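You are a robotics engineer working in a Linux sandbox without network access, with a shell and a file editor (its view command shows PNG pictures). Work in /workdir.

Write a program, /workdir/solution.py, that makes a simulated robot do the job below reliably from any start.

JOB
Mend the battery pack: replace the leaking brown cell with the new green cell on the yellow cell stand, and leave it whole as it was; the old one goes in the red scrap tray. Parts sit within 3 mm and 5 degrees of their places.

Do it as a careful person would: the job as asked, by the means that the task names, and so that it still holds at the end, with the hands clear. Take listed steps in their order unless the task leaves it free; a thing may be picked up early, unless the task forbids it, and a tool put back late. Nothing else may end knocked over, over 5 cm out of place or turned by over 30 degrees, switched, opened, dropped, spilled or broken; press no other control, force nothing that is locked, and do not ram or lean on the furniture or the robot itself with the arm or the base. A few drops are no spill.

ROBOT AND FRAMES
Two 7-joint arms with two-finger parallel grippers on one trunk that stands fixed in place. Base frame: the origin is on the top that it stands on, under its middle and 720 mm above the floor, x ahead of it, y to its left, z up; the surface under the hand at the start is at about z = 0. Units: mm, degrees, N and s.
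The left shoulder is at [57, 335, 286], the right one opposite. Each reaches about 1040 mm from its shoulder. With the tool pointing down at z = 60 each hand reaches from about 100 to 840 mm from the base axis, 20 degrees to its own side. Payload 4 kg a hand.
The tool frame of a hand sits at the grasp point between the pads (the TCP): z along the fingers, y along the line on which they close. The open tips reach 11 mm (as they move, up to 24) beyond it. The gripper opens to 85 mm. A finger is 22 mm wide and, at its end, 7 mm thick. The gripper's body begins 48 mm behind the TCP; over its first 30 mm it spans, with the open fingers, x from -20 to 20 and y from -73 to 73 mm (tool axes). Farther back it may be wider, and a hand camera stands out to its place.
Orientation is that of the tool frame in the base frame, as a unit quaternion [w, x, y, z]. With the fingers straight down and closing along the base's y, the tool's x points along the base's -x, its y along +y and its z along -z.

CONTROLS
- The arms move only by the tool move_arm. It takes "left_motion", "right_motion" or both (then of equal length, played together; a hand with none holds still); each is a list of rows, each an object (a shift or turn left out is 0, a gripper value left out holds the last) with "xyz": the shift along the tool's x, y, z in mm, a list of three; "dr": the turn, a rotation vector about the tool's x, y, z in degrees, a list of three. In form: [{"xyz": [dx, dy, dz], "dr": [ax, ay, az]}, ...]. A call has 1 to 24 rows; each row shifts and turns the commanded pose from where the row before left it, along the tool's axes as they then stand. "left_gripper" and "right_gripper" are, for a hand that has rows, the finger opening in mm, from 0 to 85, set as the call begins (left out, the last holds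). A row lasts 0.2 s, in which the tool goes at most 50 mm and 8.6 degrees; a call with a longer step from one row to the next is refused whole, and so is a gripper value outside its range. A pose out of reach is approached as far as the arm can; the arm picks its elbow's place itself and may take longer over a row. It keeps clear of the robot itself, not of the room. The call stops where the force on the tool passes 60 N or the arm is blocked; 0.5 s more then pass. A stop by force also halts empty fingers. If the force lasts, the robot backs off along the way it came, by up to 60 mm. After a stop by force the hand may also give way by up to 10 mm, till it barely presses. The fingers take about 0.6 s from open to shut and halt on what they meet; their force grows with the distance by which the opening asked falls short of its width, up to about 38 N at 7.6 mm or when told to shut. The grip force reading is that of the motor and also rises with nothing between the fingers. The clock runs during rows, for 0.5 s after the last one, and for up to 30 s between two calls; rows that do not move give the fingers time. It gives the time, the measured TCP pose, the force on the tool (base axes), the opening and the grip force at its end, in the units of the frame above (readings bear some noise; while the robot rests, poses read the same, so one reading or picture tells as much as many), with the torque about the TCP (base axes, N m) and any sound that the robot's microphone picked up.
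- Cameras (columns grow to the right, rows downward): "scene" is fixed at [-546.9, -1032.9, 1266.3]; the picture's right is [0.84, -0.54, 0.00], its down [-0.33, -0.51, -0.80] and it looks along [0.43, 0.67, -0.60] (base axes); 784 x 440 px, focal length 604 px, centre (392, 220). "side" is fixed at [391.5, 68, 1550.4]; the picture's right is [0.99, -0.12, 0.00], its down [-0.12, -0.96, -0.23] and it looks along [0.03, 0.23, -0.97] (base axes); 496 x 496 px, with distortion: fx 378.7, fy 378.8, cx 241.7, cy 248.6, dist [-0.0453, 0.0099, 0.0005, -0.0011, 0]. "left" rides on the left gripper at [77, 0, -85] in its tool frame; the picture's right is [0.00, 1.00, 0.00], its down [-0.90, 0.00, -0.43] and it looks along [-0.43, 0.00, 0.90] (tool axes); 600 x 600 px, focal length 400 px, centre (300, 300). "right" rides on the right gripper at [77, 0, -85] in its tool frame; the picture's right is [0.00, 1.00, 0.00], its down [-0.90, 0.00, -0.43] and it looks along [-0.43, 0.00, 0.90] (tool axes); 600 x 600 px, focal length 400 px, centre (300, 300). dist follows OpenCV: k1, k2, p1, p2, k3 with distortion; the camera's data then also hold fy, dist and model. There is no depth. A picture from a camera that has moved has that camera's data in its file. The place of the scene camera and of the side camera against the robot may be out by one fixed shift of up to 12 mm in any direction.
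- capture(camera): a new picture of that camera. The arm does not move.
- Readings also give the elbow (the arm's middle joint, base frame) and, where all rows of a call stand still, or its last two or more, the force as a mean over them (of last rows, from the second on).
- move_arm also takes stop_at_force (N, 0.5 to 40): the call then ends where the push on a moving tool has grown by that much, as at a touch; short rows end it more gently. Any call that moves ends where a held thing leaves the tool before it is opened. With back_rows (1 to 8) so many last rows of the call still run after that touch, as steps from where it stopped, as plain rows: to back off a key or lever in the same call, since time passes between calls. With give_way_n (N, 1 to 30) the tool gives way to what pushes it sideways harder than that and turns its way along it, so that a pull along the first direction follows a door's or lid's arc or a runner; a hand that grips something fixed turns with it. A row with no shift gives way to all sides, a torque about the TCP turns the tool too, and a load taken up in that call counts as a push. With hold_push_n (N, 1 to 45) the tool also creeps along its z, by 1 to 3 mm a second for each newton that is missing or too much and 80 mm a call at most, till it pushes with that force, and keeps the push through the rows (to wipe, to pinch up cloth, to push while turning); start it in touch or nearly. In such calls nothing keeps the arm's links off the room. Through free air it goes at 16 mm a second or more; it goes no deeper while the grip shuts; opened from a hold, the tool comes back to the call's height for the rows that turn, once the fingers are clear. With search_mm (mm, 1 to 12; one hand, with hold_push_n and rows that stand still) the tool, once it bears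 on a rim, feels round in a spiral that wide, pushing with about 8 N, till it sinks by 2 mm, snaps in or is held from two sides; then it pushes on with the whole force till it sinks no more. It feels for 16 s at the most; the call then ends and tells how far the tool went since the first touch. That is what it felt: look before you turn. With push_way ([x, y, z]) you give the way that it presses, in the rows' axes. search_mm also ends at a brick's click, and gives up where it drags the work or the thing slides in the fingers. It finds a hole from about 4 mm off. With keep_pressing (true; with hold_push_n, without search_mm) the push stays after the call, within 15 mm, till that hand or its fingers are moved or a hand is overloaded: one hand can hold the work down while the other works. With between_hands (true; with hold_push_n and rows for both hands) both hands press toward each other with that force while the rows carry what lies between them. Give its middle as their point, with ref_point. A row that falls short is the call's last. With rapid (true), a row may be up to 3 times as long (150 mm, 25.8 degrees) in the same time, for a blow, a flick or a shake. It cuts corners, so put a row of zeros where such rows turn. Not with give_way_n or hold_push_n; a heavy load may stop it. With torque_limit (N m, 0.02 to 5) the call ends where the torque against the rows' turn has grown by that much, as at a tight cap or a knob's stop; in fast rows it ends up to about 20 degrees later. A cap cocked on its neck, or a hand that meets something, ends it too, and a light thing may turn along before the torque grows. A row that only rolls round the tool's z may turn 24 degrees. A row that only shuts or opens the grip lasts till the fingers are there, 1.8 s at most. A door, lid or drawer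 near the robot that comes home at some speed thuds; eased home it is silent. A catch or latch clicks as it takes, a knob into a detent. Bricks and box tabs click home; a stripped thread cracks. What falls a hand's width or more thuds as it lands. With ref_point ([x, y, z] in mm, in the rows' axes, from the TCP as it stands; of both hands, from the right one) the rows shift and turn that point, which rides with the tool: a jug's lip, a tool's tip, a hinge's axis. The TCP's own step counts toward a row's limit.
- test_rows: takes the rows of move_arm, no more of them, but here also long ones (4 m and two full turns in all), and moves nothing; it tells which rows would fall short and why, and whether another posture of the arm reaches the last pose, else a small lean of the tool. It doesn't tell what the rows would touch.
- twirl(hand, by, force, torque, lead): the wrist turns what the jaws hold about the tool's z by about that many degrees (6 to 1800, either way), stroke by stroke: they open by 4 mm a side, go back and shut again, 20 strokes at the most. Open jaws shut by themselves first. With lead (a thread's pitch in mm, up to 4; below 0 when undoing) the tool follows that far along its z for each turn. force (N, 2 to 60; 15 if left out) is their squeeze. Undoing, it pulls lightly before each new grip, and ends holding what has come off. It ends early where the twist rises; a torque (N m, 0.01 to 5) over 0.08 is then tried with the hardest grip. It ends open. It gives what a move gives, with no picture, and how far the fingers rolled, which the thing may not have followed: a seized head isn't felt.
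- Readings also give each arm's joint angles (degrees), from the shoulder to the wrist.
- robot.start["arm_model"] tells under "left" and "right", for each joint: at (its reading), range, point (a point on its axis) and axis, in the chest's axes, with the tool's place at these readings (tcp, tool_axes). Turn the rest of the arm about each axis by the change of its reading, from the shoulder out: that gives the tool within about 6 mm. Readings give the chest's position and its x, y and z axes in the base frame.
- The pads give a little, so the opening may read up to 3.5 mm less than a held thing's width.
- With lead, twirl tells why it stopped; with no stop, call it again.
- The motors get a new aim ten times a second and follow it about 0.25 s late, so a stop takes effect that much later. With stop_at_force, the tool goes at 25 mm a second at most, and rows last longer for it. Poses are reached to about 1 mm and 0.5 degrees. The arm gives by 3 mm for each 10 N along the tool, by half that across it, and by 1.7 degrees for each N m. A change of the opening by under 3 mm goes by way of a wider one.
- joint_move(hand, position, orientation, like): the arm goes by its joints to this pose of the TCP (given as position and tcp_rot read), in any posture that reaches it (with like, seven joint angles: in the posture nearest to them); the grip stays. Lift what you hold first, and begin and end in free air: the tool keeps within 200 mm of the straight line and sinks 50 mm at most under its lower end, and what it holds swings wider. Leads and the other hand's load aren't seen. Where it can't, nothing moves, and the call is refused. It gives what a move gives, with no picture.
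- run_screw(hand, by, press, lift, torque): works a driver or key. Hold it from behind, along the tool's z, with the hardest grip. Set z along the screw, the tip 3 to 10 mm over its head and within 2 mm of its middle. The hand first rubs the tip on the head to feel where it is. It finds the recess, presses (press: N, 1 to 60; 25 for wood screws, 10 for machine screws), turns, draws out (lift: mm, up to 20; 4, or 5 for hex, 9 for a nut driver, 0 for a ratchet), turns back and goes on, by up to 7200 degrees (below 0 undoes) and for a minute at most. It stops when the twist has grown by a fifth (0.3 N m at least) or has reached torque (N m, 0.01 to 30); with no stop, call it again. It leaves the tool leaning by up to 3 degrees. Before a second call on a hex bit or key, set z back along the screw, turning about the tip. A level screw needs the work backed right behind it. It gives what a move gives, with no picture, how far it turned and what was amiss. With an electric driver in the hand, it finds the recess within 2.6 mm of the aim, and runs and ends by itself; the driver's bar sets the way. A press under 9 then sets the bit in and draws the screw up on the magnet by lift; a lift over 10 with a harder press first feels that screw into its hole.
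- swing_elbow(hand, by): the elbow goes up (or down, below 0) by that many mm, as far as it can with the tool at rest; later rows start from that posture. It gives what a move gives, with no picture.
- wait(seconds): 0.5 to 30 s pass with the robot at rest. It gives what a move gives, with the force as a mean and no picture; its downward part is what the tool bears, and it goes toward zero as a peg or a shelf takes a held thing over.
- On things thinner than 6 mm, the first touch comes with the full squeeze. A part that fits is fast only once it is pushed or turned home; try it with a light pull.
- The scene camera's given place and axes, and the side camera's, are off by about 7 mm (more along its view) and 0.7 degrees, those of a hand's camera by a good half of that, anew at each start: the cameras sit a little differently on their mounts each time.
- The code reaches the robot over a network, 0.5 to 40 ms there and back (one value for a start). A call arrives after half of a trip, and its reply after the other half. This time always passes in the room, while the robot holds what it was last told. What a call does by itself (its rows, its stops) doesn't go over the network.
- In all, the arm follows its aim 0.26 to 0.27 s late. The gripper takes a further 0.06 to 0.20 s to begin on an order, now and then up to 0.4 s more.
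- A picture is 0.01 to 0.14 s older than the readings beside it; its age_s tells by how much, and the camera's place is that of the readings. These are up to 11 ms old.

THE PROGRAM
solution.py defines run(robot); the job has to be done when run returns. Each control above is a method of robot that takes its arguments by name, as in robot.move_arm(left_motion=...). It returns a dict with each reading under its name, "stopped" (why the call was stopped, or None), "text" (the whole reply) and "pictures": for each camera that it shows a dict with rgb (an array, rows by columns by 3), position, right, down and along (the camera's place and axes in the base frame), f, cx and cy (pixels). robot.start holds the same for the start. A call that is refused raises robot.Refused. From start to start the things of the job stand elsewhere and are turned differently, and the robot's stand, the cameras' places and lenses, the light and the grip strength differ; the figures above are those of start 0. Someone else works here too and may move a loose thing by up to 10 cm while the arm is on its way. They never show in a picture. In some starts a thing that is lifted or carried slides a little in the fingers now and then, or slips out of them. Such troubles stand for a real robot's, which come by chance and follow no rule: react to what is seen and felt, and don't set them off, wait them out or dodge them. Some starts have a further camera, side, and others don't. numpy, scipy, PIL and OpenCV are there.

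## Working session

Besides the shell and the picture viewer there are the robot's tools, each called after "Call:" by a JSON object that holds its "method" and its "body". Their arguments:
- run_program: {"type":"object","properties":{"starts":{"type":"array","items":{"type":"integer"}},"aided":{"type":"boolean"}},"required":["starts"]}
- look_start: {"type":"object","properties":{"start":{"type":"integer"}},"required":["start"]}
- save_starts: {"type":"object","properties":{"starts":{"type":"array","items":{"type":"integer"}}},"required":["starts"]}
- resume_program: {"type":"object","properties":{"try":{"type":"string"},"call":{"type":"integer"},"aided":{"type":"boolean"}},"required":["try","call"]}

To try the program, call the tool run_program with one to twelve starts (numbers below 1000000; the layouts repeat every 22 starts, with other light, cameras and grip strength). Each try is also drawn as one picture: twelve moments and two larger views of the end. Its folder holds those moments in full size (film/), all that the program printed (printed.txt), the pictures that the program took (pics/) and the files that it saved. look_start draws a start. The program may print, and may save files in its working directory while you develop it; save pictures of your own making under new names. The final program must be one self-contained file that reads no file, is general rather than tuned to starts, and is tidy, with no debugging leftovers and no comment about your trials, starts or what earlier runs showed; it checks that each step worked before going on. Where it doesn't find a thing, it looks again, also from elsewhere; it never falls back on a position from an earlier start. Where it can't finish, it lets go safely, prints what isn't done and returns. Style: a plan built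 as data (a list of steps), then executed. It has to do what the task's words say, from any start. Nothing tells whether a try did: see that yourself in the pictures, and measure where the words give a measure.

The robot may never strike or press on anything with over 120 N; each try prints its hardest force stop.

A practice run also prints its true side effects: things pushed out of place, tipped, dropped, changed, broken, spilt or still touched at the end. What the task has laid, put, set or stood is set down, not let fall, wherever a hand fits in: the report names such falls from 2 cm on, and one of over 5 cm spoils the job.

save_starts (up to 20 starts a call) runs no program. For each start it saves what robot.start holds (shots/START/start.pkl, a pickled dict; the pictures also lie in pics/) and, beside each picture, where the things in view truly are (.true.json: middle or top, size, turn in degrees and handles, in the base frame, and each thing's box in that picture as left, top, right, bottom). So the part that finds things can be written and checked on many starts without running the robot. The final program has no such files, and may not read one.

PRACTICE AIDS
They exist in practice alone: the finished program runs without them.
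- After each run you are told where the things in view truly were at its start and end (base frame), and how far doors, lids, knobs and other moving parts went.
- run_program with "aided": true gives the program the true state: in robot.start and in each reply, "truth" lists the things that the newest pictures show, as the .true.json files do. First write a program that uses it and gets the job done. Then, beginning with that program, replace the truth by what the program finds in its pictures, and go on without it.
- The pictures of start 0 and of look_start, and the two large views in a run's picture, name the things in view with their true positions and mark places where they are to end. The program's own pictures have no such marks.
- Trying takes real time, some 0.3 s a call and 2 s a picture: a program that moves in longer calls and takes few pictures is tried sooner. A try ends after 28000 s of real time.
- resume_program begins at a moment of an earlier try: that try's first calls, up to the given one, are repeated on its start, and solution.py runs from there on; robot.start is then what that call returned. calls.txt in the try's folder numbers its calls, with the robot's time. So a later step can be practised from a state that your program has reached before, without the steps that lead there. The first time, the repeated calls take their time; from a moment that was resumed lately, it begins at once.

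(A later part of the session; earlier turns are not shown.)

```bash
cd /workdir && cat src/p3* src/p4*
```

```text
# ---------------------------------------------------------------- seeing

HUES = {  # hue, its spread, least saturation
    'purple': (10, 36, 0.18), 'red': (-35, 13, 0.35), 'brown': (-60, 14, 0.4),
    'yellow': (-86, 12, 0.55), 'green': (-172, 35, 0.35), 'blue': (117, 25, 0.45)}
TABLE_TINT = (0.035, -0.19)


def colour_maps(rgb):
    """For each colour, how surely each pixel has it (0 to 1). The table sets the white balance."""
    red, green, blue = np.log(cv2.GaussianBlur(rgb, (0, 0), 0.8) + 6).transpose(2, 0, 1)
    warm, cold, light = red - green, blue - (red + green) / 2, (red + green + blue) / 3
    pale = (np.abs(warm) < 0.25) & (cold > -0.6) & (light > np.percentile(light, 50))
    table = pale & (np.abs(cold - np.percentile(cold[pale], 20)) < 0.06)
    warm = warm - np.median(warm[table]) + TABLE_TINT[0]
    cold = cold - np.median(cold[table]) + TABLE_TINT[1]
    light = light - np.median(light[table])
    strength, hue = np.hypot(warm, cold), np.degrees(np.arctan2(cold, warm))
    margins = {name: np.minimum(strength - least, np.radians(spread - np.abs(wrap(hue - middle))) * strength * 2)
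               for name, (middle, spread, least) in HUES.items()}
    margins['table'] = np.minimum.reduce([0.12 - np.abs(warm - TABLE_TINT[0]), -0.1 - cold, cold + 0.45, light + 0.9]) * 3
    margins['paper'] = np.minimum((0.1 - strength) * 3, light + 0.8)
    margins['dark'] = np.minimum.reduce([cold - 0.13 * light - 0.02, (-0.3 - light) / 2, 0.35 - strength])
    margins['white'] = np.minimum(0.25 - strength, light + 1.1)
    margins.update({'not purple': -margins['purple'], 'not blue': -margins['blue'], 'not green': warm + 0.2})
    maps = {name: (0.5 + margin * 5).clip(0, 1).astype(np.float32) for name, margin in margins.items()}
    for change, size in ((cv2.MORPH_OPEN, 3), (cv2.MORPH_CLOSE, 15)):   # fringes of red go, the crust is filled in
        maps['brown'] = cv2.morphologyEx(maps['brown'], change, cv2.getStructuringElement(cv2.MORPH_ELLIPSE, (size, size)))
    return maps


def mount_of(picture, tool):
    """The pose of a hand camera in the tool frame, as its picture gives it."""
    camera = shift(*picture['position'])
    camera[:3, :3] = Rotation.from_matrix(np.array([picture[axis] for axis in ('right', 'down', 'along')]).T).as_matrix()
    return inv(tool) @ camera


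def finger_points(gap):
    """Convex pieces of the gripper as its camera sees it, in the tool frame."""
    tip, half = tip_reach(gap), gap / 2
    pieces = [lattice((-20, -70, -56), (18, 70, -53), 15)]
    for side in (-1, 1):
        pieces.append(lattice((-12, half, tip - 40), (12, half + 9, tip + 1)) * (1, side, 1))
        links = [lattice((-14, half + 1, tip - 55), (14, half + 18, tip - 38)),
                 lattice((-18, half / 2 + 10, -56), (18, half / 2 + 50, -52))]
        pieces.append(np.vstack(links) * (1, side, 1))
    return pieces


class Camera:
    """A hand camera at one pose of the tool."""

    def __init__(self, picture, tool, mount, gap):
        self.tool, self.pose = tool, tool @ mount
        self.size = np.array(picture['rgb'].shape[:2])
        self.focal, self.centre = picture['f'], np.array([picture['cx'], picture['cy']]) - 0.5
        self.free = ~self.paint([place(tool, piece) for piece in finger_points(gap)])

    def hide(self, thing, pose):
        self.free &= ~self.paint([place(pose, lattice(np.subtract(low, 1), np.add(high, 1))) for low, high in thing.blocks])

    def project(self, points, camera=None):
        seen = place(inv(self.pose if camera is None else camera), points)
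        return self.centre + self.focal * seen[..., :2] / seen[..., 2:].clip(5)

    def ground(self, pixel, height):
        """The point at that height which the pixel shows."""
        ray = self.pose[:3, :3] @ np.r_[(pixel - self.centre) / self.focal, 1]
        return self.pose[:3, 3] + ray * (height - self.pose[2, 3]) / min(ray[2], -0.1)

    def paint(self, pieces, shrink=1):
        """The pixels that these convex pieces cover."""
        mask = np.zeros(self.size // shrink, np.uint8)
        for points in pieces:
            points = points[(points - self.pose[:3, 3]) @ self.pose[:3, 2] > 8]
            if len(points) > 2:
                cv2.fillConvexPoly(mask, cv2.convexHull((self.project(points) / shrink).round().astype(np.int32)), 1)
        return mask > 0

    @staticmethod
    def read(image, pixels):
        """Values of an image at rows of pixels; zero outside it."""
        return cv2.remap(image.astype(np.float32, copy=False), pixels.astype(np.float32), None, cv2.INTER_LINEAR)


class View(Camera):
    """One picture of a hand camera."""

    def __init__(self, picture, tool, mount, gap, calibrated=True):
        super().__init__(picture, tool, mount, gap)
        self.calibrated = calibrated
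        self.rgb = picture['rgb'].astype(np.float32)
        self.maps = colour_maps(self.rgb)

    def share_of(self, colour, points):
        """How much of that colour the picture has at these points."""
        return self.read(self.maps[colour], self.project(points)[None]).mean()

    def outline(self, points):
        """Points along the outline of a convex piece, with the outward way at each in the picture."""
        pixels = self.project(points).astype(np.float32)
        order = cv2.convexHull(pixels, returnPoints=False)[:, 0]
        order = np.r_[order, order[0]]
        sides = np.diff(pixels[order], axis=0)
        lengths = norm(sides, axis=1) + 1e-6
        ends = np.r_[0, np.cumsum(lengths)]
        marks = np.arange(1, ends[-1], max(3, ends[-1] / 240))
        side = np.searchsorted(ends, marks) - 1
        share = ((marks - ends[side]) / lengths[side])[:, None]
        outward = (sides[:, ::-1] * (1, -1) / lengths[:, None])[side]
        return points[order[side]] * (1 - share) + points[order[side + 1]] * share, outward

    def edges(self, patches, pose, reach):
        """Where the picture shows the outlines of the patches, within so many pixels of where they should be.

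        Gives rows of: the point on the thing, the outward way, the pixel found and its weight (0 if none).
        """
        found = [np.zeros((0, 8))]
        pieces = [place(pose, points) for _, points in patches]
        steps = np.arange(-reach - 3, reach + 3.1, 0.5)
        camera = (inv(pose) @ self.pose)[:3, 3]
        for number, (colour, points) in enumerate(patches):
            sight = camera - points.mean(0)
            marking = colour != patches[0][0] and np.ptp(points[:, 2]) < 5
            if colour is None or (marking and sight[2] < 0.3 * norm(sight)):
                continue
            over = [piece for other, piece in enumerate(pieces)
                    if other != number and (other > number or patches[other][0] == colour)]
            points, outward = self.outline(pieces[number])
            if not len(points):
                continue
            pixels = self.project(points)
            beside = pixels[:, None] + outward[:, None] * np.array([-3, 0, 3])[:, None]
            shown = (self.read(self.free, beside).min(1) > 0.9) & (self.read(self.paint(over), beside)[:, 2] < 0.1)
            lines = pixels[:, None] + outward[:, None] * steps[:, None]
            aside = outward[:, None, ::-1] * (1, -1)
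            inside, shades = (np.mean([self.read(image, lines + aside * k) for k in (-1, 0, 1)], 0)
                              for image in (self.maps[colour], self.rgb))
            drop = (inside[:, :-8] - inside[:, 8:])[:, 2:-2] * (self.read(self.free, lines)[:, 8:-4] > 0.9)
            slope = norm(shades[:, 2:] - shades[:, :-2], axis=2)
            best = (drop * slope[:, 5:-5] ** 0.5 / (1 + (steps[6:-6] / reach) ** 2)).argmax(1)
            rows, window = np.arange(len(best))[:, None], best[:, None] + np.arange(-3, 4)
            peak = slope[rows, window + 5]
            peak = (peak - peak.max(1, keepdims=True) / 2).clip(0) + 1e-6
            offset = (peak * steps[window + 6]).sum(1) / peak.sum(1)
            weight = (drop[rows[:, 0], best] > 0.4) * (peak.max(1) / 6).clip(0.2, 1)
            found.append(np.c_[place(inv(pose), points), outward, pixels + outward * offset[:, None], weight][shown])
        return np.vstack(found)

    def blobs(self, colour, usable, shrink):
        """The largest patches of that colour, each filled out to its hull, in a picture shrunk so many times."""
        mask = (cv2.medianBlur(self.maps[colour], 3) > 0.5)[::shrink, ::shrink] & usable
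        bridge = int(24 * self.focal / self.pose[2, 3] / shrink)
        labels = cv2.connectedComponents(cv2.dilate(mask.astype(np.uint8), np.ones((bridge, bridge))))[1] * mask
        sizes = np.bincount(labels[mask], minlength=1)
        for label in np.argsort(-sizes)[:4]:
            if sizes[label] * shrink ** 2 >= 40:
                hull = cv2.convexHull(np.argwhere(labels == label)[:, ::-1].astype(np.int32))
                yield (cv2.fillConvexPoly(np.zeros(mask.shape, np.uint8), hull, 1) > 0) & usable

    def guesses(self, thing, usable, perched=False):
        """Rough poses at which the thing covers a blob of its colour, on the table or else perched on something."""
        pieces = [points for colour, points in thing.patches if colour == thing.colours[0]]
        middle, size = np.vstack(pieces).mean(0, keepdims=True), np.ptp(np.vstack(pieces), axis=0).max()
        shrink = int(np.clip(size * self.focal / self.pose[2, 3] / (90 if perched else 30), 1, 4))
        usable, eye = usable[::shrink, ::shrink], self.pose[:3, 3]

        def cover(pose):
            return self.paint([place(pose, points) for points in pieces], shrink) & usable

        def overlap(pose, blob):
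            covered = cover(pose)
            return np.count_nonzero(covered & blob) / np.count_nonzero(covered | blob)

        def spot(pixels, height):
            return self.ground(np.argwhere(pixels).mean(0)[::-1] * shrink, height)

        def laid_on(blob, pose):
            centre = place(pose, middle)[0]
            target = spot(blob, centre[2])
            pose = shift(*(target - centre)) @ pose
            for _ in range(2):
                if cover(pose).any():
                    pose = shift(*(target - spot(cover(pose), centre[2]))) @ pose
            nearer = np.clip(1 - np.sqrt(cover(pose).sum() / blob.sum()), 0, 0.5) * perched
            return shift(*(eye - target) * nearer) @ pose

        def polished(pose, blob):
            best = overlap(pose, blob)
            for scale in (8, 8, 4, 4, 2, 2, 1) * (1 + perched):
                centre = place(pose, middle)[0]
                moves = np.diag([size / 120] * 3 + [1.0] * 3)
                moves[2, :3] = (eye - centre) / 200
                moves = moves[range(6) if perched else [0, 1, 5]] * scale
                for move in [*moves, *-moves]:
                    tried = shift(*centre) @ step_of(move) @ shift(*-centre) @ pose
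                    best, pose = max((best, pose), (overlap(tried, blob), tried), key=lambda item: item[0])
            return best, pose

        laid = [(laid_on(blob, rest), blob) for blob in self.blobs(thing.colours[0], usable, shrink) for rest in thing.rests]
        laid.sort(key=lambda item: -overlap(*item))
        return [thing.likeliest(pose) for best, pose in (polished(*item) for item in laid[:4 + 4 * perched]) if best > 0.45]


@dataclass
class Match:
    pose: np.ndarray
    mount: np.ndarray   # what the camera's pose has to be corrected by
    share: float        # of the outline in view that was found in its place
    count: int          # of the points so found

    @property
    def merit(self):
        return self.share * self.count


def fit(views, patches, pose, frame, slack, mount_slack=0.0, reaches=(16, 8, 4, 3)):
    """Moves the patches till their outlines lie on the edges in the pictures.

    slack tells how far they may shift along and turn about the axes of the frame, mount_slack the same of the camera.
    """
    start, cameras = inv(frame) @ pose, [view.pose for view in views]

    def poses(values):
        return frame @ step_of(values[:6] * slack) @ start, step_of(values[6:] * mount_slack)

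    def misses(values):
        pose, mount = poses(values)
        return np.concatenate([
            ((view.project(place(pose, rows[:, :3]), camera @ mount) - rows[:, 5:7]) * rows[:, 3:5]).sum(1)
            for view, camera, rows in zip(views, cameras, edges)])

    values, mount = np.zeros(12), np.eye(4)
    for reach in reaches:
        edges = [view.edges(patches, pose, reach) for view in views]
        weights = np.vstack(edges)[:, 7]
        for _ in range(4):
            miss = misses(values)
            rates = np.transpose([misses(values + 1e-3 * unit) - miss for unit in np.eye(12)]) * 1e3
            trust = weights / (1 + (miss * 5 / reach) ** 2)
            values -= np.linalg.solve(rates.T * trust @ rates + np.eye(12), rates.T * trust @ miss + values)
        pose, mount = poses(values)
        for view, camera in zip(views, cameras):
            view.pose = camera @ mount
    good = (weights > 0) & (np.abs(misses(values)) < 1.5)
    return Match(pose, mount, good.sum() / max(len(good), 1), good.sum())


# ---------------------------------------------------------------- moving

SWINGS = np.array([-50, -30, -15, 0, 15, 30, 50])
TOUCH = 3.5
BLOCKED = 1e4
BENCH = np.array([(-85, -500), (750, 440)])
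SCATTERS = [(50, 30), (60, 90), (120, 50), (100, 150), (220, 80), (350, 100), (150, 120), (300, 200), (80, 40), (400, 150)]
IN_FINGERS = np.array([5, 0.3, 5, 0.3, 6, 0.3])
SLIDES = [(0, 0, 0), (0, 7, 0), (0, 14, 0), (-7, 3, 0), (7, 3, 0), (0, 3, -9), (0, 3, 9)]    # x, z, tilt


def nearest(solids, points):
    return np.min([solid(points) for solid in solids], 0)


def above(pose, height):
    return shift(z=height) @ pose


def descents(poses, height):
    """Paths that come straight down to the poses."""
    return np.stack([above(poses, height), poses], 1)


def opening(width):
    return min(width + 24, 85)


def held_as(thing, hold):
    """A cell is round, so its frame is spun till its y lies along the tool's y; if held by its ends, along x."""
    across = hold[1 if abs(hold[1, 2]) < 0.7 else 0]
    return hold @ turn(z=np.degrees(np.arctan2(-across[0], across[1]))) if thing.is_cell else hold


def exposure(points):
    """How bad a fall from these points would be: from high up, or near the edges of the bench."""
    inside = np.minimum(points[..., :2] - BENCH[0], BENCH[1] - points[..., :2]).min(-1)
    return (points[..., 2] - 90).clip(0) / 25 + (170 - inside).clip(0) / 50


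class Roadmap:
    """Postures between a hand's present one and its goal. The legs between them are checked as they are needed."""

    def __init__(self, hand, goal):
        self.hand, self.nodes, self.prices = hand, np.array([hand.q, goal]), np.full((2, 2), np.nan)
        self.ends, self.end_room = self.places(self.nodes), hand.room(self.nodes)

    def places(self, q):
        return self.hand.arm.forward(q)[0][:, :3, 3]

    def tolls(self, q):
< truncated lines 303-326 >
...one] - self.ends, axis=2)
        wanted = np.minimum(20, (self.end_room - 1 + away / 5).min(1))
        lack = (wanted - self.hand.room(q)).clip(0)
        return BLOCKED if (lack > wanted.clip(0) * 0.7 + 1).any() else 1 + length * self.tolls(q).mean() + lack.max()

    def lengths(self, nodes):
        places = self.places(nodes)
        return np.abs(nodes[:, None] - nodes).max(2) / 20 + norm(places[:, None] - places, axis=2) / 100

    def cheapest(self, among, neighbours=8):
        """The price and the stops of the best way over these nodes, each leg leading to one of the nearest."""
        nodes, pairs = self.nodes[among], np.ix_(among, among)
        lengths, tolls, prices = self.lengths(nodes), self.tolls(nodes), self.prices[pairs]
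        near = lengths.argsort(1).argsort(1) <= neighbours
        hopes = np.where(near | near.T, 1 + lengths * (tolls[:, None] + tolls) / 2, BLOCKED)
        while True:
            totals, before = dijkstra(np.where(np.isnan(prices), hopes, prices), indices=0, return_predecessors=True)
            path = [1]
            while path[0] != 0:
                path.insert(0, before[path[0]])
            unchecked = [(a, b) for a, b in zip(path, path[1:]) if np.isnan(prices[a, b])]
            if not unchecked or totals[1] >= BLOCKED:
                self.prices[pairs] = prices
                return totals[1], among[path]
            for a, b in unchecked:
                prices[a, b] = prices[b, a] = self.price(nodes[a], nodes[b], lengths[a, b])

    def route(self):
        """Postures by way of which the arm gets to the goal, or None. The longer it seeks, the less choosy it gets."""
        least = 3 + self.lengths(self.nodes)[0, 1] * self.tolls(self.nodes).mean()
        best = self.cheapest(np.arange(2))
        for count, (height, spread) in enumerate(SCATTERS):
            if best[0] < least * (1.1 + 0.15 * count):
                break
            self.grow(height, spread)
            stops = self.cheapest(np.arange(len(self.nodes)))[1]
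            best = min(best, self.cheapest(np.r_[0, 1, stops[1:-1]], len(stops)), key=lambda way: way[0])
        return self.nodes[best[1][1:]] if best[0] < BLOCKED else None


class Hand:
    """One arm with its gripper and its camera."""

    def __init__(self, robot, side, obstacles):
        self.robot, self.side, self.obstacles = robot, side, obstacles
        self.arm = Arm(robot.start, side)
        self.other = None
        self.load, self.hold = None, None       # the thing in the fingers, and its pose in the tool frame
        self.width = 0.0                        # of the load between the fingers
        self.goal, self.shunned = None, []      # the posture last made for, and those that led to trouble
        self.refused = []
        self.chance = np.random.default_rng(0)
        self.read(robot.start)
        self.aim = self.pose
        self.picture = robot.start['pictures'][side]
        self.mount, self.calibrated = mount_of(self.picture, self.pose), False

    def read(self, reply):
        w, x, y, z = reply[self.side + '_tcp_rot']
        self.pose = shift(*reply[self.side + '_position'])
        self.pose[:3, :3] = Rotation.from_quat([x, y, z, w]).as_matrix()
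        self.q = np.array(reply[self.side + '_joint angles'])
        self.gap = reply[self.side + '_finger_gap']
        self.force = np.array(reply.get(self.side + '_mean force', reply[self.side + '_ft_force']))
        self.reply = reply

    def look(self):
        """Takes a picture. A load is measured in it, as it may have slid in the fingers, and then masked."""
        picture = self.robot.capture(camera=self.side)['pictures'][self.side]
        view = View(picture, self.pose, self.mount, self.gap, self.calibrated)
        if self.load:
            poses = [self.pose @ shift(x, 0, z) @ turn(y=tilt) @ self.hold for x, z, tilt in SLIDES]
            match = max((fit([view], self.load.patches, pose, self.pose, IN_FINGERS) for pose in poses),
                        key=lambda match: match.merit)
            if match.share > 0.45 and self.calibrated:
                self.hold = held_as(self.load, inv(self.pose) @ match.pose)
            view.hide(self.load, self.pose @ self.hold)
        return view

    # ---- planning

    def body(self):
        """The arm as an obstacle to the other one."""
        points = self.arm.forward(self.q[None])[1][0]
        centres, radii = self.arm.spheres(self.q[None], self.gap)
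        solids = [rod(points[1], points[3], 56), rod(points[3], points[5], 50), balls(centres[0, 14:], radii[14:])]
        return solids + ([box(self.pose @ self.hold, *block) for block in self.load.blocks] if self.load else [])

    def clearance(self, q, gap, loaded, alone=False):
        """For each posture, the room left to the table, to the things on it and to the robot itself."""
        centres, radii = self.arm.spheres(q, gap)
        if loaded and self.load:
            points = place(self.arm.forward(q)[0] @ self.hold, self.load.points(25))
            centres, radii = np.hstack([centres, points]), np.r_[radii, np.ones(points.shape[1])]
        columns = [rod(hand.arm.shoulder * (1, 1, 0), hand.arm.shoulder, 55) for hand in (self, self.other)]
        things = np.minimum(nearest(self.obstacles(), centres), centres[..., 2] + 1e3 * (radii < 13)) - radii
        body = nearest(TRUNK + columns[1:] + ([] if alone else self.other.body()), centres) - radii
        body[:, 8:] = np.minimum(body[:, 8:], columns[0](centres[:, 8:]) - radii[8:])
        return (centres[..., 2] - radii).min(1), things.min(1), (body - radii.clip(0, 30) / 2).min(1)

    def options(self, paths, costs, gap, alone=False):
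        """Rates the tool paths (n x k poses) with each swing of the elbow.

        Gives the score, the number of the path and the first posture of those that work, the best first.
        """
        paths = np.asarray(paths)
        spheres = hand_spheres(gap)
        centres = place(paths, spheres[:, :3])
        clear = np.minimum(nearest(self.obstacles(), centres), centres[..., 2] + 1) > spheres[:, 3]
        leans = np.degrees(np.arccos((-paths[:, 0, 2, 2]).clip(-1, 1)))
        number = np.repeat(np.flatnonzero(clear.all((1, 2)) & (leans < 66) & (costs < np.inf)), len(SWINGS))
        swing = np.resize(SWINGS, len(number))
        scores = -(costs + leans ** 2 / 300)[number] - np.abs(swing) / 12
        if not len(number):
            return scores, number, np.zeros((0, 7))
        first = q = self.arm.postures(paths[number, 0], swing)[0]
        worst = np.full((3, len(q)), np.inf)
        for stage in range(paths.shape[1]):
            q, reached = self.arm.follow(q, paths[number, stage], 4)
            room = self.arm.room(q)
            able = reached & (room > 3)
            if able.any():
                _, things, body = self.clearance(q[able], gap, stage == 0, alone)
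                worst[:, able] = np.minimum(worst[:, able], [things, body, room[able]])
            able &= (worst > 0).all(0)
            q, first, number, scores, worst = q[able], first[able], number[able], scores[able], worst[:, able]
            if not len(q):
                break
        scores = scores + worst[0].clip(0, 15) + worst[1].clip(0, 25) + worst[2].clip(0, 20)
        for posture in self.shunned:
            scores -= (25 - norm(first - posture, axis=1) / 2).clip(0)
        order = np.argsort(-scores)
        return scores[order], number[order], first[order]

    def ease(self, paths, gap):
        """For each path, its best score with the other arm out of the way."""
        scores, numbers, _ = self.options(paths, 0, gap, alone=True)
        ease = np.full(len(paths), -np.inf)
        np.maximum.at(ease, numbers, scores)
        return ease

    def best(self, paths, costs, gap):
        """The score, the number and the first posture of the best path; near ones are preferred."""
        scores, numbers, postures = self.options(paths, costs, gap)
        if not len(scores):
            return -np.inf, None, None
        scores = scores - norm(postures - self.q, axis=1) / 25
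        return scores.max(), numbers[scores.argmax()], postures[scores.argmax()]

    def room(self, q):
        return np.min(self.clearance(q, self.gap, True), 0)

    # ---- doing

    def balk(self, why):
        self.aim = self.pose
        return Trouble(f'the {self.side} arm {why}')

    def note(self, reply):
        """Takes in the reply to a move, and sees that the load is still there."""
        self.read(reply)
        if self.reply['stopped']:
            self.aim = self.pose
        if self.load and (self.gap < self.width - 5 or 'left the tool' in (reply['stopped'] or '')):
            thing, self.load = self.load, None
            thing.last_pose = self.pose @ self.hold
            raise self.balk(f'has lost the {thing.name}')

    def arrived(self, goal):
        distance, angle = apart(self.pose, goal)
        if self.reply['stopped'] or distance > 5 or angle > 3:
            raise self.balk(f'stopped {distance:.0f} mm short')

    def was_refused(self, a, b):
        """Whether the way from one posture to another leads by a posture to which the arm would not go."""
        q = np.linspace(a, b, 30)[3:]
        return any(norm(q - posture, axis=1).min() < 10 for posture in self.refused)

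    def hop(self, q):
        """Goes by the joints to a posture nearby. Tells whether the arm would."""
        pose = self.arm.forward(q[None])[0][0]
        x, y, z, w = Rotation.from_matrix(pose[:3, :3]).as_quat().tolist()
        try:
            self.note(self.robot.joint_move(hand=self.side, position=pose[:3, 3].tolist(), orientation=[w, x, y, z],
                                            like=q.tolist()))
        except self.robot.Refused:
            self.refused.append(q)
            return False
        self.arrived(pose)
        self.aim = shift(*(pose - self.pose)[:3, 3]) @ self.pose
        return True

    def travel(self, goal):
        """Goes through free air to the posture, in hops short enough to stay on the planned route."""
        self.goal, self.refused = goal, []
        while len(self.refused) < 4:
            stops = Roadmap(self, goal).route()
            if stops is None:
                break
            hops = [np.linspace(a, b, int(np.max(np.abs(b - a) / ([40] * 6 + [120]))) + 2)[1:]
                    for a, b in zip([self.q, *stops], stops)]
            if all(self.hop(q) for q in np.vstack(hops)):
                return
        raise NoWay(f'the {self.side} arm finds no clear way')

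    def approach(self, paths, costs, gap, what):
        """Travels to the beginning of the best of these paths, and tells which it is."""
        _, number, posture = self.best(paths, costs, gap)
        if number is None:
            raise Trouble(f'the {self.side} hand cannot reach {what}')
        self.travel(posture)
        return number

    def look_at(self, points, poses, costs):
        """Takes a picture from that one of the poses which shows the points best."""
        camera = Camera(self.picture, np.eye(4), self.mount, self.gap)
        if self.load:
            camera.hide(self.load, self.hold)
        shown = camera.read(camera.free, camera.project(place(inv(poses), points))).mean(1)
        self.approach(poses[:, None], costs + 100 * (1 - shown), self.gap, 'a place to look from')
        return self.look()

    def rows(self, rows, **options):
        try:
            self.note(self.robot.move_arm(**{self.side + '_motion': rows}, **options))
        except self.robot.Refused as refusal:
            raise self.balk(f'refuses: {refusal}') from refusal

    def straight(self, goal, step, **options):
        """Moves the tool along a straight line, so many mm a row. Tells whether it was stopped."""
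        distance, angle = apart(self.aim, goal)
        count = int(max(distance / step, angle / 3)) + 1
        way, twist = (inv(self.aim) @ goal)[:3, 3] / count, turn_of(inv(self.aim) @ goal) / count
        rows = [{'xyz': (way @ turn(*twist * row)[:3, :3]).tolist(), 'dr': twist.tolist()} for row in range(count)]
        for first in range(0, count, 24):
            self.rows(rows[first:first + 24], **options)
            if self.reply['stopped']:
                return True
        self.aim = goal
        return False

    def line(self, goal, step=10):
        self.straight(goal, step)
        self.arrived(goal)

    def feel(self, goal, step=2, force=TOUCH):
        """Moves towards the goal till the tool touches something. Tells whether it did."""
        touched = self.straight(goal, step, stop_at_force=force)
        if not touched:
            self.arrived(goal)
        return touched

    def back_off(self, height):
        """Goes straight up towards that height, as far as the rest of the robot leaves room."""
        poses = np.array([above(self.pose, lift) for lift in np.arange(0, max(height - self.pose[2, 3], 1), 10)])
        q, reached = self.arm.follow([self.q] * len(poses), poses)
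        room = self.clearance(q, self.gap, True)[2]
        steps = np.cumprod(reached & (room > min(room[0], 10) - 3)).sum()
        if steps > 1:
            self.aim = self.pose
            self.straight(poses[steps - 1], 4, stop_at_force=15)
            self.aim = self.pose

    def weight(self):
        """What the tool bears, as a mean."""
        self.rows([{'xyz': [0, 0, 0]}] * 5)
        return -self.force[2]

    def fingers(self, gap):
        self.rows([{'xyz': [0, 0, 0]}], **{self.side + '_gripper': gap})

    def grasp(self, thing, pose, tool, width):
        """Feels its way to the tool pose and shuts the fingers on the thing, which is at that pose."""
        if self.feel(tool, 4, 5):
            if apart(self.pose, tool)[0] > 5:
                raise Trouble(f'the fingers met something on their way to the {thing.name}')
            self.line(above(self.aim, 2))
        self.fingers(0)
        gap = self.gap
        if abs(gap - width) > 3.5:
            self.fingers(opening(width))
            raise Trouble(f'the fingers shut to {gap:.0f} mm instead of on the {thing.name}')
        self.load, self.hold, self.width, thing.pose = thing, held_as(thing, inv(self.pose) @ pose), width, None

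    def lift(self, height):
        """Lifts the load straight up. If it slides in the fingers, or jams, the hand sets it straight again."""
        start = self.aim @ self.hold
        for _ in range(4):
            jammed = self.feel(above(start, height) @ inv(self.hold), 4, 5)
            self.look()
            pose = self.pose @ self.hold
            if jammed:
                self.line(above(start, (pose - start)[2, 3]) @ inv(self.hold), 1)
            elif self.load.offset(pose, above(start, height)) < 7:
                return
        raise Trouble(f'the {self.load.name} does not come free')

    def release(self):
        thing, self.load = self.load, None
        thing.last_pose = self.pose @ self.hold
        self.fingers(opening(self.width))
```

```bash
cd /workdir && sed -n 1,400p src/p5*
```

```text
# ---------------------------------------------------------------- grasps and places

HOVER = 45
OVER_PACK = 92
MEETING_POINTS = lattice((220, -240, 150), (340, 120, 220), 120)


def hung(yaw, lean=0.0, roll=0.0):
    """Fingers down, the camera towards the yaw; the hand leans that way by lean, and to its left by roll."""
    return turn(z=yaw + 180) @ turn(y=-lean) @ turn(x=roll) @ FINGERS_DOWN


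def pinch(lean, floor, middle):
    """A leaning tool whose finger tips stay above floor, and whose pads cross the z axis at the height middle."""
    tips = floor + 11 * abs(np.sin(np.radians(lean)))
    return shift(z=middle) @ hung(0, lean) @ shift(z=(middle - tips) / np.cos(np.radians(lean)) - 24)


def stands(pose):
    return pose[2, 2] > 0.7


@dataclass
class Grasp:
    cost: float
    width: float
    tools: np.ndarray   # poses of the tool, which all hold the thing alike


def grasps(thing, pose):
    """Ways to take the thing at that pose."""
    if not stands(pose):
        return list(grasps_of_fallen(thing, pose))
    if thing.name == 'cover':
        ways = [(abs(lean) / 5 + abs(x) / 5, [flat(x, 0, yaw) @ pinch(lean, 33, 48)])
                for yaw in (0, 180) for lean in (0, -12, 12, -24, 24, -36) for x in (0, -20, 20, -36, 36)]
    elif thing.name == 'board':
        ways = [(abs(lean) / 2, [turn(z=yaw) @ pinch(lean, 3.5, 10)]) for yaw in (0, 180) for lean in (0, -12, 12, 24)]
    else:
        ways = [(abs(lean) / 5, turned(pinch(lean, 39 - abs(lean) / 6, 55), 180 if thing.fitted else 20))
                for lean in (0, -13, 13, -25, 25)]
    return [Grasp(cost, thing.width, pose @ np.array(tools)) for cost, tools in ways]


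def grasps_of_fallen(thing, pose):
    for cost, point, line, width, depth in thing.grips:
        line = pose[:3, :3] @ line
        if abs(line[2]) < 0.75:
            for yaw, lean in itertools.product((0, 180), (0, -20, 20, -35, 35, -45, 45, -55, 55)):
                tool = frame_at(place(pose, [point])[0], line) @ turn(z=yaw) @ pinch(lean, -depth, 0)
                yield Grasp(cost + abs(lean) / 8, width, tool[None] @ shift(z=24 - tip_reach(width)))


def takeovers(thing, hold, width):
    """Poses, in the frame of the tool that holds the thing, in which the other tool can take it by its top; with costs."""
    giver, taker = hand_spheres(opening(width)), hand_spheres(opening(thing.width))
    for grasp in grasps(thing, UPRIGHT):
        for tool in hold @ grasp.tools:
            centres = place(np.array([tool, tool @ shift(z=-HOVER)]), taker[:, :3])
            room = (balls(giver[:, :3], giver[:, 3])(centres) - taker[:, 3]).min()
            if room > 4 and tool[2, 2] > -0.58:
                yield tool, grasp.cost + max(15 - room, 0) + 30 * max(-tool[2, 2], 0)


def nose_presses(pack):
    """Poses of a shut hand whose tips just touch the nose of the pack, with their costs."""
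    poses, costs = [], []
    for yaw, lean, roll in itertools.product(range(-80, 81, 20), (20, 32, 44, 56), range(0, 360, 30)):
        tool = hung(yaw, lean) @ turn(z=roll)
        corners = place(tool, lattice((-11, -7, 24), (11, 7, 24)))
        lowest = corners[corners[:, 2] < corners[:, 2].min() + 1].mean(0)
        poses.append(pack.pose @ NOSE_TOP @ shift(*-lowest) @ tool)
        costs.append(lean ** 2 / 200 + abs(yaw) / 20)
    return np.array(poses), np.array(costs)


@dataclass
class Places:
    """Poses to one of which a thing is to go, what each costs, and from how high it is lowered."""
    poses: np.ndarray
    costs: np.ndarray = 0.0
    rise: float = HOVER

    def paths(self, hold):
        return descents(self.poses @ inv(hold), self.rise)


def tray_places(tray):
    """Places for a cell on the floor of the tray, the flatter the cheaper."""
    poses, costs = [], []
    for yaw, x, side in itertools.product((0, 20, 40, 140, 160, 180, 200, 220, 320, 340), (0, -9, 9), (0, 180)):
        spot = tray.pose @ flat(x, 0, yaw, TRAY_FLOOR)
        for tilt in (90, 80, 70, 62):
            poses.append(spot @ shift(x=-CELL_LENGTH / 2) @ turn(y=tilt) @ shift(x=-9) @ turn(z=side))
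            costs.append((90 - tilt) / 3 + abs(x) / 4 + 6 * abs(np.sin(np.radians(yaw))))
        poses.append(spot @ turn(z=side / 2))
        costs.append(50 + abs(x) / 4)
    return Places(np.array(poses), np.array(costs))


def seat_places(pack, thing):
    poses = [pack.pose @ thing.seat @ turn(z=yaw) for yaw in ((0, 180) if thing.is_cell else (0,))]
    return Places(np.array(poses), rise=OVER_PACK - thing.seat[2, 3])


# ---------------------------------------------------------------- the bench

BEYOND_BENCH = [box(UPRIGHT, (-500, -900, 0), (900, -500, 70)), box(UPRIGHT, (-500, -900, 0), (900, -590, 200)),
                box(UPRIGHT, (-500, 500, 0), (900, 900, 200)), box(UPRIGHT, (-900, -900, 0), (-180, 900, 900))]
ANY_THING = box(UPRIGHT, (*BENCH[0], 0), (*BENCH[1], 110))
ANY_LEAFLET = box(UPRIGHT, (280, -250, 0), (600, 470, 280))
LOOKOUTS = [    # x, y, yaw
    (190, 70, 180), (220, -160, 180), (230, 190, 90), (130, -60, 100), (330, -220, 0), (250, -400, 0), (560, -300, 0)]
RESTS = {'left': (380, 640, 400), 'right': (380, -430, 380)}
ON_TABLE = np.array([20, 20, 0, 0, 0, 20.0])
NEAR_TABLE = np.array([20, 20, 3, 0, 0, 20.0])
PERCHED = np.array([20, 20, 20, 15, 15, 15.0])
ON_PACK = np.array([5, 5, 3, 2, 2, 5.0])
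IN_WELL = np.array([1, 1, 1, 0, 0, 0.0])
MOUNT_SLACK = np.array([3, 3, 5, 0.3, 0.3, 0.3])
GRID = 5


class Bench:
    """The two hands and what is known of the things before them."""

    def __init__(self, robot):
        self.things = make_things()
        self.pack = self.things['pack']
        self.left, self.right = Hand(robot, 'left', self.obstacles), Hand(robot, 'right', self.obstacles)
        self.left.other, self.right.other = self.right, self.left
        self.grid = np.dstack(np.meshgrid(*[np.arange(a, b, GRID) for a, b in zip(*BENCH)], 0.0, indexing='ij'))
        self.bare = np.zeros(self.grid.shape[:2], bool)
        self.set_fitted(self.things['cover'], True)

    def set_fitted(self, thing, fitted):
        thing.fitted, thing.pose = fitted, None
        dress(self.pack, self.things['cover'], self.things['board'])

    def pose_of(self, thing):
        return self.pack.pose @ thing.seat if thing.fitted else thing.pose

    def has_seat(self, thing):
        return thing.seat is not None and self.pack.pose is not None

    def holder_of(self, thing):
        return next((hand for hand in (self.left, self.right) if hand.load is thing), None)

    def lost(self):
        return [thing for thing in self.things.values()
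                if thing.pose is None and not thing.fitted and not self.holder_of(thing)]

    def obstacles(self):
        """The things that are known, and all the room that a lost one may take up."""
        lost = self.lost()
        solids = [box(thing.pose, *block) for thing in self.things.values() if thing.pose is not None
                  for block in thing.blocks]
        return solids + BEYOND_BENCH + [ANY_THING] * bool(lost) + [ANY_LEAFLET] * (self.things['leaflet'] in lost)

    def rest(self, hand):
        if norm(hand.pose[:3, 3] - RESTS[hand.side]) > 20:
            poses = np.array([shift(*RESTS[hand.side]) @ hung(yaw) for yaw in range(0, 360, 30)])
            hand.approach(poses[:, None], 0, hand.gap, 'its resting place')

    # ---- finding things

    @staticmethod
    def match(thing, view, pose):
        """The thing on the table near that pose; a camera that is not calibrated may see it too high or too low."""
        match = fit([view], thing.patches, pose, shift(*pose[:3, 3]), ON_TABLE if view.calibrated else NEAR_TABLE)
        match.pose[2, 3] = pose[2, 3]
        return match

    def matches_on_pack(self, thing, view):
        """The part in its seat, or caught above it."""
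        if not self.has_seat(thing) or (thing.is_cell and self.things['old cell'].fitted):
            return []
        seat = self.pack.pose @ thing.seat
        if thing.is_cell:
            return [fit([view], thing.patches[-1:], seat, seat, IN_WELL, reaches=(8, 4, 3))]
        return [fit([view], thing.patches, pose, pose, ON_PACK) for pose in (above(seat, z) for z in (0, 10, 25, 40))]

    @staticmethod
    def matches_perched(thing, view, usable):
        """A part that has come to rest on something, at any height and tilt."""
        poses = view.guesses(thing, usable, perched=True)
        for match in (fit([view], thing.patches, pose, shift(*pose[:3, 3]), PERCHED) for pose in poses):
            heights = [place(pose, thing.points())[:, 2].mean() for pose in (match.pose, *thing.rests)]
            rest = np.argmax([abs(match.pose[2, :3]) @ abs(pose[2, :3]) for pose in thing.rests])
            if match.share > 0.7 and thing.bottom(match.pose) > -5 and heights[0] > heights[1 + rest] + 5:
                yield match

    def search(self, thing, view, least):
        """The best match of the thing, where it should be or else elsewhere, that has at least so many points."""
        def best():
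            return max((match for match in matches if match.share > 0.45 and match.count >= least), default=None,
                       key=lambda match: match.merit * (1 + 0.25 * thing.likeness(match.pose)))

        def settled():
            return best() and best().share > 0.8

        matches = [] if thing.pose is None else [self.match(thing, view, thing.pose)]
        if not settled():
            others = [other for other in self.things.values() if other is not thing and other.pose is not None
                      and thing.colours[0] in other.colours]
            usable = view.free & view.paint([lattice((*BENCH[0], 0), (*BENCH[1], 0), 30)])
            usable &= ~view.paint([place(other.pose, other.points(20)) for other in others])
            matches += [self.match(thing, view, pose) for pose in view.guesses(thing, usable)]
            matches += [match for match in self.matches_on_pack(thing, view) if match.share > 0.6]
            if thing.width and view.calibrated and not settled():
                matches += self.matches_perched(thing, view, usable)
        return best()

    def sight(self, thing, view, least=14):
        """Brings what is known of the thing up to date. Tells whether the picture shows it."""
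        match = self.search(thing, view, least)
        if match:
            thing.pose, thing.last_pose, thing.view = match.pose, match.pose, view
            if self.has_seat(thing) and thing.offset(match.pose, self.pack.pose @ thing.seat) < 4.5:
                self.set_fitted(thing, True)
        return bool(match)

    def refind(self, thing, view):
        if not self.sight(thing, view, 30):
            thing.pose = None
            raise Trouble(f'the {thing.name} is not where it was')

    def views_of(self, point, distance, yaw, aside=0.0, leans=(0, -12, -25)):
        """Tool poses that show the point in the upper half of the picture, with their costs."""
        poses, costs = [], []
        for swivel, lean, roll, more in itertools.product((0, -20, 20, -45, 45), leans, (0, -15, 15), (1, 1.25)):
            tool = hung(yaw + swivel, lean, roll)
            seen = place(tool @ self.right.mount, [np.multiply((aside, -0.15, 1), distance * more)])[0]
            poses.append(shift(*(point - seen)) @ tool)
            costs.append(abs(swivel) / 5 + abs(lean + 12) / 6 + abs(roll) / 3 + (more - 1) * 30)
        return np.array(poses), np.array(costs)

    def close_up(self, thing, distance=190, yaw=None, aside=0.0):
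        points = place(thing.pose, thing.points(20))
        yaw = yaw_of(self.right.pose) if yaw is None else yaw
        return self.right.look_at(points, *self.views_of(points.mean(0), distance, yaw, aside))

    def overview(self, x, y, yaw, distance):
        poses, costs = self.views_of((x, y, 0), distance, yaw)
        view = self.right.look_at(lattice((x - 100, y - 100, 0), (x + 100, y + 100, 0), 50), poses, costs)
        self.bare |= view.read(view.maps['table'] * view.free, view.project(self.grid)) > 0.5
        return view

    def lookouts(self):
        """Pictures in which to look for lost things: of the places where they last were, then of the whole bench."""
        for thing in self.lost():
            if thing.last_pose is not None:
                yield self.overview(*thing.last_pose[:2, 3], yaw_of(self.right.pose), 350)
        for x, y, yaw in LOOKOUTS:
            yield self.overview(x, y, yaw, 500)

    def survey(self, least=2):
        """Finds all that is lost, with at least so many pictures."""
        self.rest(self.left)
        for count, view in enumerate(self.lookouts(), 1):
            for thing in self.lost():
                self.sight(thing, view)
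            if count >= least and not self.lost():
                return
        if [thing.name for thing in self.lost()] != ['stand']:
            raise Trouble('not found: ' + ', '.join(thing.name for thing in self.lost()))
        del self.things['stand']

    def calibrate(self):
        """Finds how the right camera sits on its hand, from pictures of the pack taken all round."""
        pack, hand, views = self.pack, self.right, []
        bearing = np.degrees(np.arctan2(*(pack.pose[:2, 3] - hand.arm.shoulder[:2])[::-1]))
        for distance, yaw, aside in ((260, 90, -0.3), (260, 90, 0.3), (190, 15, 0), (240, -60, 0.3), (240, -60, -0.3)):
            believed = pack.pose
            views.append(self.close_up(pack, distance, bearing + yaw, aside))
            self.refind(pack, views[-1])
            if len(views) > 1 and apart(believed, pack.pose)[0] > 25:
                raise Trouble('the pack has been moved')
        match = fit(views, pack.patches, pack.pose, pack.pose, ON_TABLE, MOUNT_SLACK, (32, 20, 12, 6, 4, 3))
        if match.share < 0.7:
            raise Trouble('the pictures of the pack do not agree')
        pack.pose, hand.mount, hand.calibrated = match.pose, hand.mount @ match.mount, True
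        for thing in self.things.values():
            if thing.view and thing is not pack:
                thing.view.pose, thing.view.calibrated = thing.view.tool @ hand.mount, True
                self.sight(thing, thing.view)

    def check_pack(self, hand):
        """Sees with this hand that the pack is still in its place, which also calibrates the hand's camera roughly."""
        pack, view = self.pack, hand.look()
        seen = self.search(pack, view, 60)
        if not seen or max(np.divide(apart(seen.pose, pack.pose), (5 if hand.calibrated else 15, 4))) > 1:
            pack.pose = None
            raise Trouble('the pack is not where it was')
        if not hand.calibrated:
            view.pose = shift(*(pack.pose - seen.pose)[:3, 3]) @ view.pose
            fit([view], pack.patches, pack.pose, pack.pose, 0, MOUNT_SLACK * (1, 1, 1, 0.2, 0.2, 0.2), (24, 12, 6, 3))
            hand.mount, hand.calibrated = inv(view.tool) @ view.pose, True

    def inspect(self, name):
        """Sees from close by how a loose part lies, and which way its top faces."""
        thing, hand = self.things[name], self.right

        def facing(cameras):
            """How squarely the cameras face the top, and the underside."""
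            poses = np.array([thing.pose, thing.pose @ thing.flip])
            sights = cameras[..., None, :3, 3] - place(poses, thing.mark).mean(1)
            return (sights * poses[:, :3, 2]).sum(-1) / norm(sights, axis=-1)

        for _ in range(3):
            points = place(thing.pose, thing.points(20))
            distance = 190 if thing.is_cell else 230
            choices = [self.views_of(points.mean(0), distance, yaw, leans=(-12, 10, 25)) for yaw in range(0, 360, 90)]
            poses, costs = (np.concatenate(column) for column in zip(*choices))
            view = hand.look_at(points, poses, costs + 200 * (0.5 - facing(poses @ hand.mount).max(1)).clip(0))
            self.refind(thing, view)
            if thing.fitted:
                return
            if facing(view.pose).max() > 0.3:
                pose = self.match(thing, view, thing.pose @ (UPRIGHT, thing.flip)[facing(view.pose).argmax()]).pose
                if view.share_of('not ' + thing.colours[0], place(pose, thing.mark)) < 0.5:
                    pose = self.match(thing, view, pose @ thing.flip).pose
                thing.pose = thing.last_pose = pose
                return
        raise Trouble(f'neither the top nor the underside of the {name} can be seen')

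    def spot_old_cell(self):
        view = self.close_up(self.pack, 190, yaw_of(self.pack.pose) + 180)
        self.refind(self.pack, view)
        rims = [place(self.pack.pose @ well, drum(8.4, 64.5)) for well in WELLS]
        brown = np.array([view.share_of('brown', rim) - view.share_of('green', rim) for rim in rims])
        if np.sort(brown)[-1] < np.sort(brown)[-2] + 0.3:
            raise Trouble('no single cell looks brown')
        self.things['old cell'].seat = self.things['new cell'].seat = WELLS[brown.argmax()]

    def free_places(self, thing, near):
        """Places on bare table from which the right hand can take the thing again; roomy and near ones are cheap.

        A cell that cannot be stood up at once may be laid where a leaning hand can get at it.
        """
        spots = self.grid[::5, ::5][(self.bare & (self.grid[..., 0] < 400))[::5, ::5]]
        around = cv2.distanceTransform(np.pad(self.bare, 1).astype(np.uint8), cv2.DIST_L2, 5)[1:-1, 1:-1] * GRID
        found = []
        for rest, lean, extra in [(UPRIGHT, 0, 0), (LYING, 45, 80)][:1 + thing.is_cell]:
            poses = np.array([shift(*spot) @ pose for spot in spots for pose in turned(rest, 30)])
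            points = place(poses, thing.points(25))
            cells = ((points[..., :2] - BENCH[0]) / GRID).round().astype(int).clip(0, np.array(around.shape) - 1)
            room = np.minimum(around[cells[..., 0], cells[..., 1]], nearest(self.obstacles() + TRUNK, points)).min(1)
            costs = extra + (min(70, 30 + points[..., 2].max()) - room).clip(0) / 2
            costs += 4 * exposure(poses[:, :3, 3]) + norm(poses[:, :2, 3] - near[:2, 3], axis=1) / 25
            cheapest = np.array([number for number in np.argsort(costs) if room[number] > 20][:240], int)
            tools = np.concatenate([grasp.tools for grasp in grasps(thing, rest)])
            tools = [tool for tool in tools if abs(np.degrees(np.arcsin(tool[:3, 2] @ (-1, 0, 0))) - lean) < 1
                     and abs(tool[1, 1]) > 0.999 and (lean or norm(tool[:2, 3]) < 1)]
            ease = np.max([self.right.ease(descents(poses[cheapest] @ inv(rest) @ tool, HOVER), opening(thing.width))
                           for tool in tools], 0)
            found += [(poses[number], costs[number] + (60 - score) / 2)
                      for number, score in zip(cheapest, ease) if np.isfinite(score)]
        if not found:
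            raise Trouble(f'there is no free place for the {thing.name}')
        return Places(*(np.array(column) for column in zip(*found)))


# ---------------------------------------------------------------- the job

NUDGES = [(0, 0), (0, 0), (1, 0), (-1, 0), (0, 1), (0, -1), (1.8, 0), (-1.8, 0)]    # along and across the pack


class Job(Bench):
    """The steps. Each goes by the state that it finds, so it can be tried again after any trouble."""

    def prospect(self, thing, hold, width, places):
        """How well the thing, held so, goes to the best of the places; without places, into the left hand."""
        if places is None:
            return -min((cost for _, cost in takeovers(thing, hold, width)), default=np.inf)
        return max(self.right.options(places.paths(hold), places.costs, opening(width))[0], default=-np.inf)

    def plan_grasp(self, thing, places, rise):
        """The grasp with the best prospect, as a tool pose, a width and a posture above it."""
        pose, best = self.pose_of(thing), (-np.inf, None)
        for grasp in grasps(thing, pose):
            score, number, posture = self.right.best(descents(grasp.tools, rise), grasp.cost, opening(grasp.width))
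            if score + (60 - np.min(places.costs) if places else 0) > best[0]:
                tool = grasp.tools[number]
                score += self.prospect(thing, held_as(thing, inv(tool) @ pose), grasp.width, places)
                best = max(best, (score, tool, grasp.width, posture), key=lambda item: item[0])
        if best[1] is None:
            raise Trouble(f'no grasp takes the {thing.name} to its place')
        return best[1:]

    def take(self, thing, places):
        """Grasps the thing so that it can go to one of the places. Tells how far it has to be lifted to be clear."""
        hand = self.right
        for _ in range(4):
            believed = self.pose_of(thing)
            rise = max(HOVER, OVER_PACK - thing.bottom(believed)) if self.on_pack(thing) else HOVER
            tool, width, posture = self.plan_grasp(thing, places, rise)
            hand.fingers(opening(width))
```

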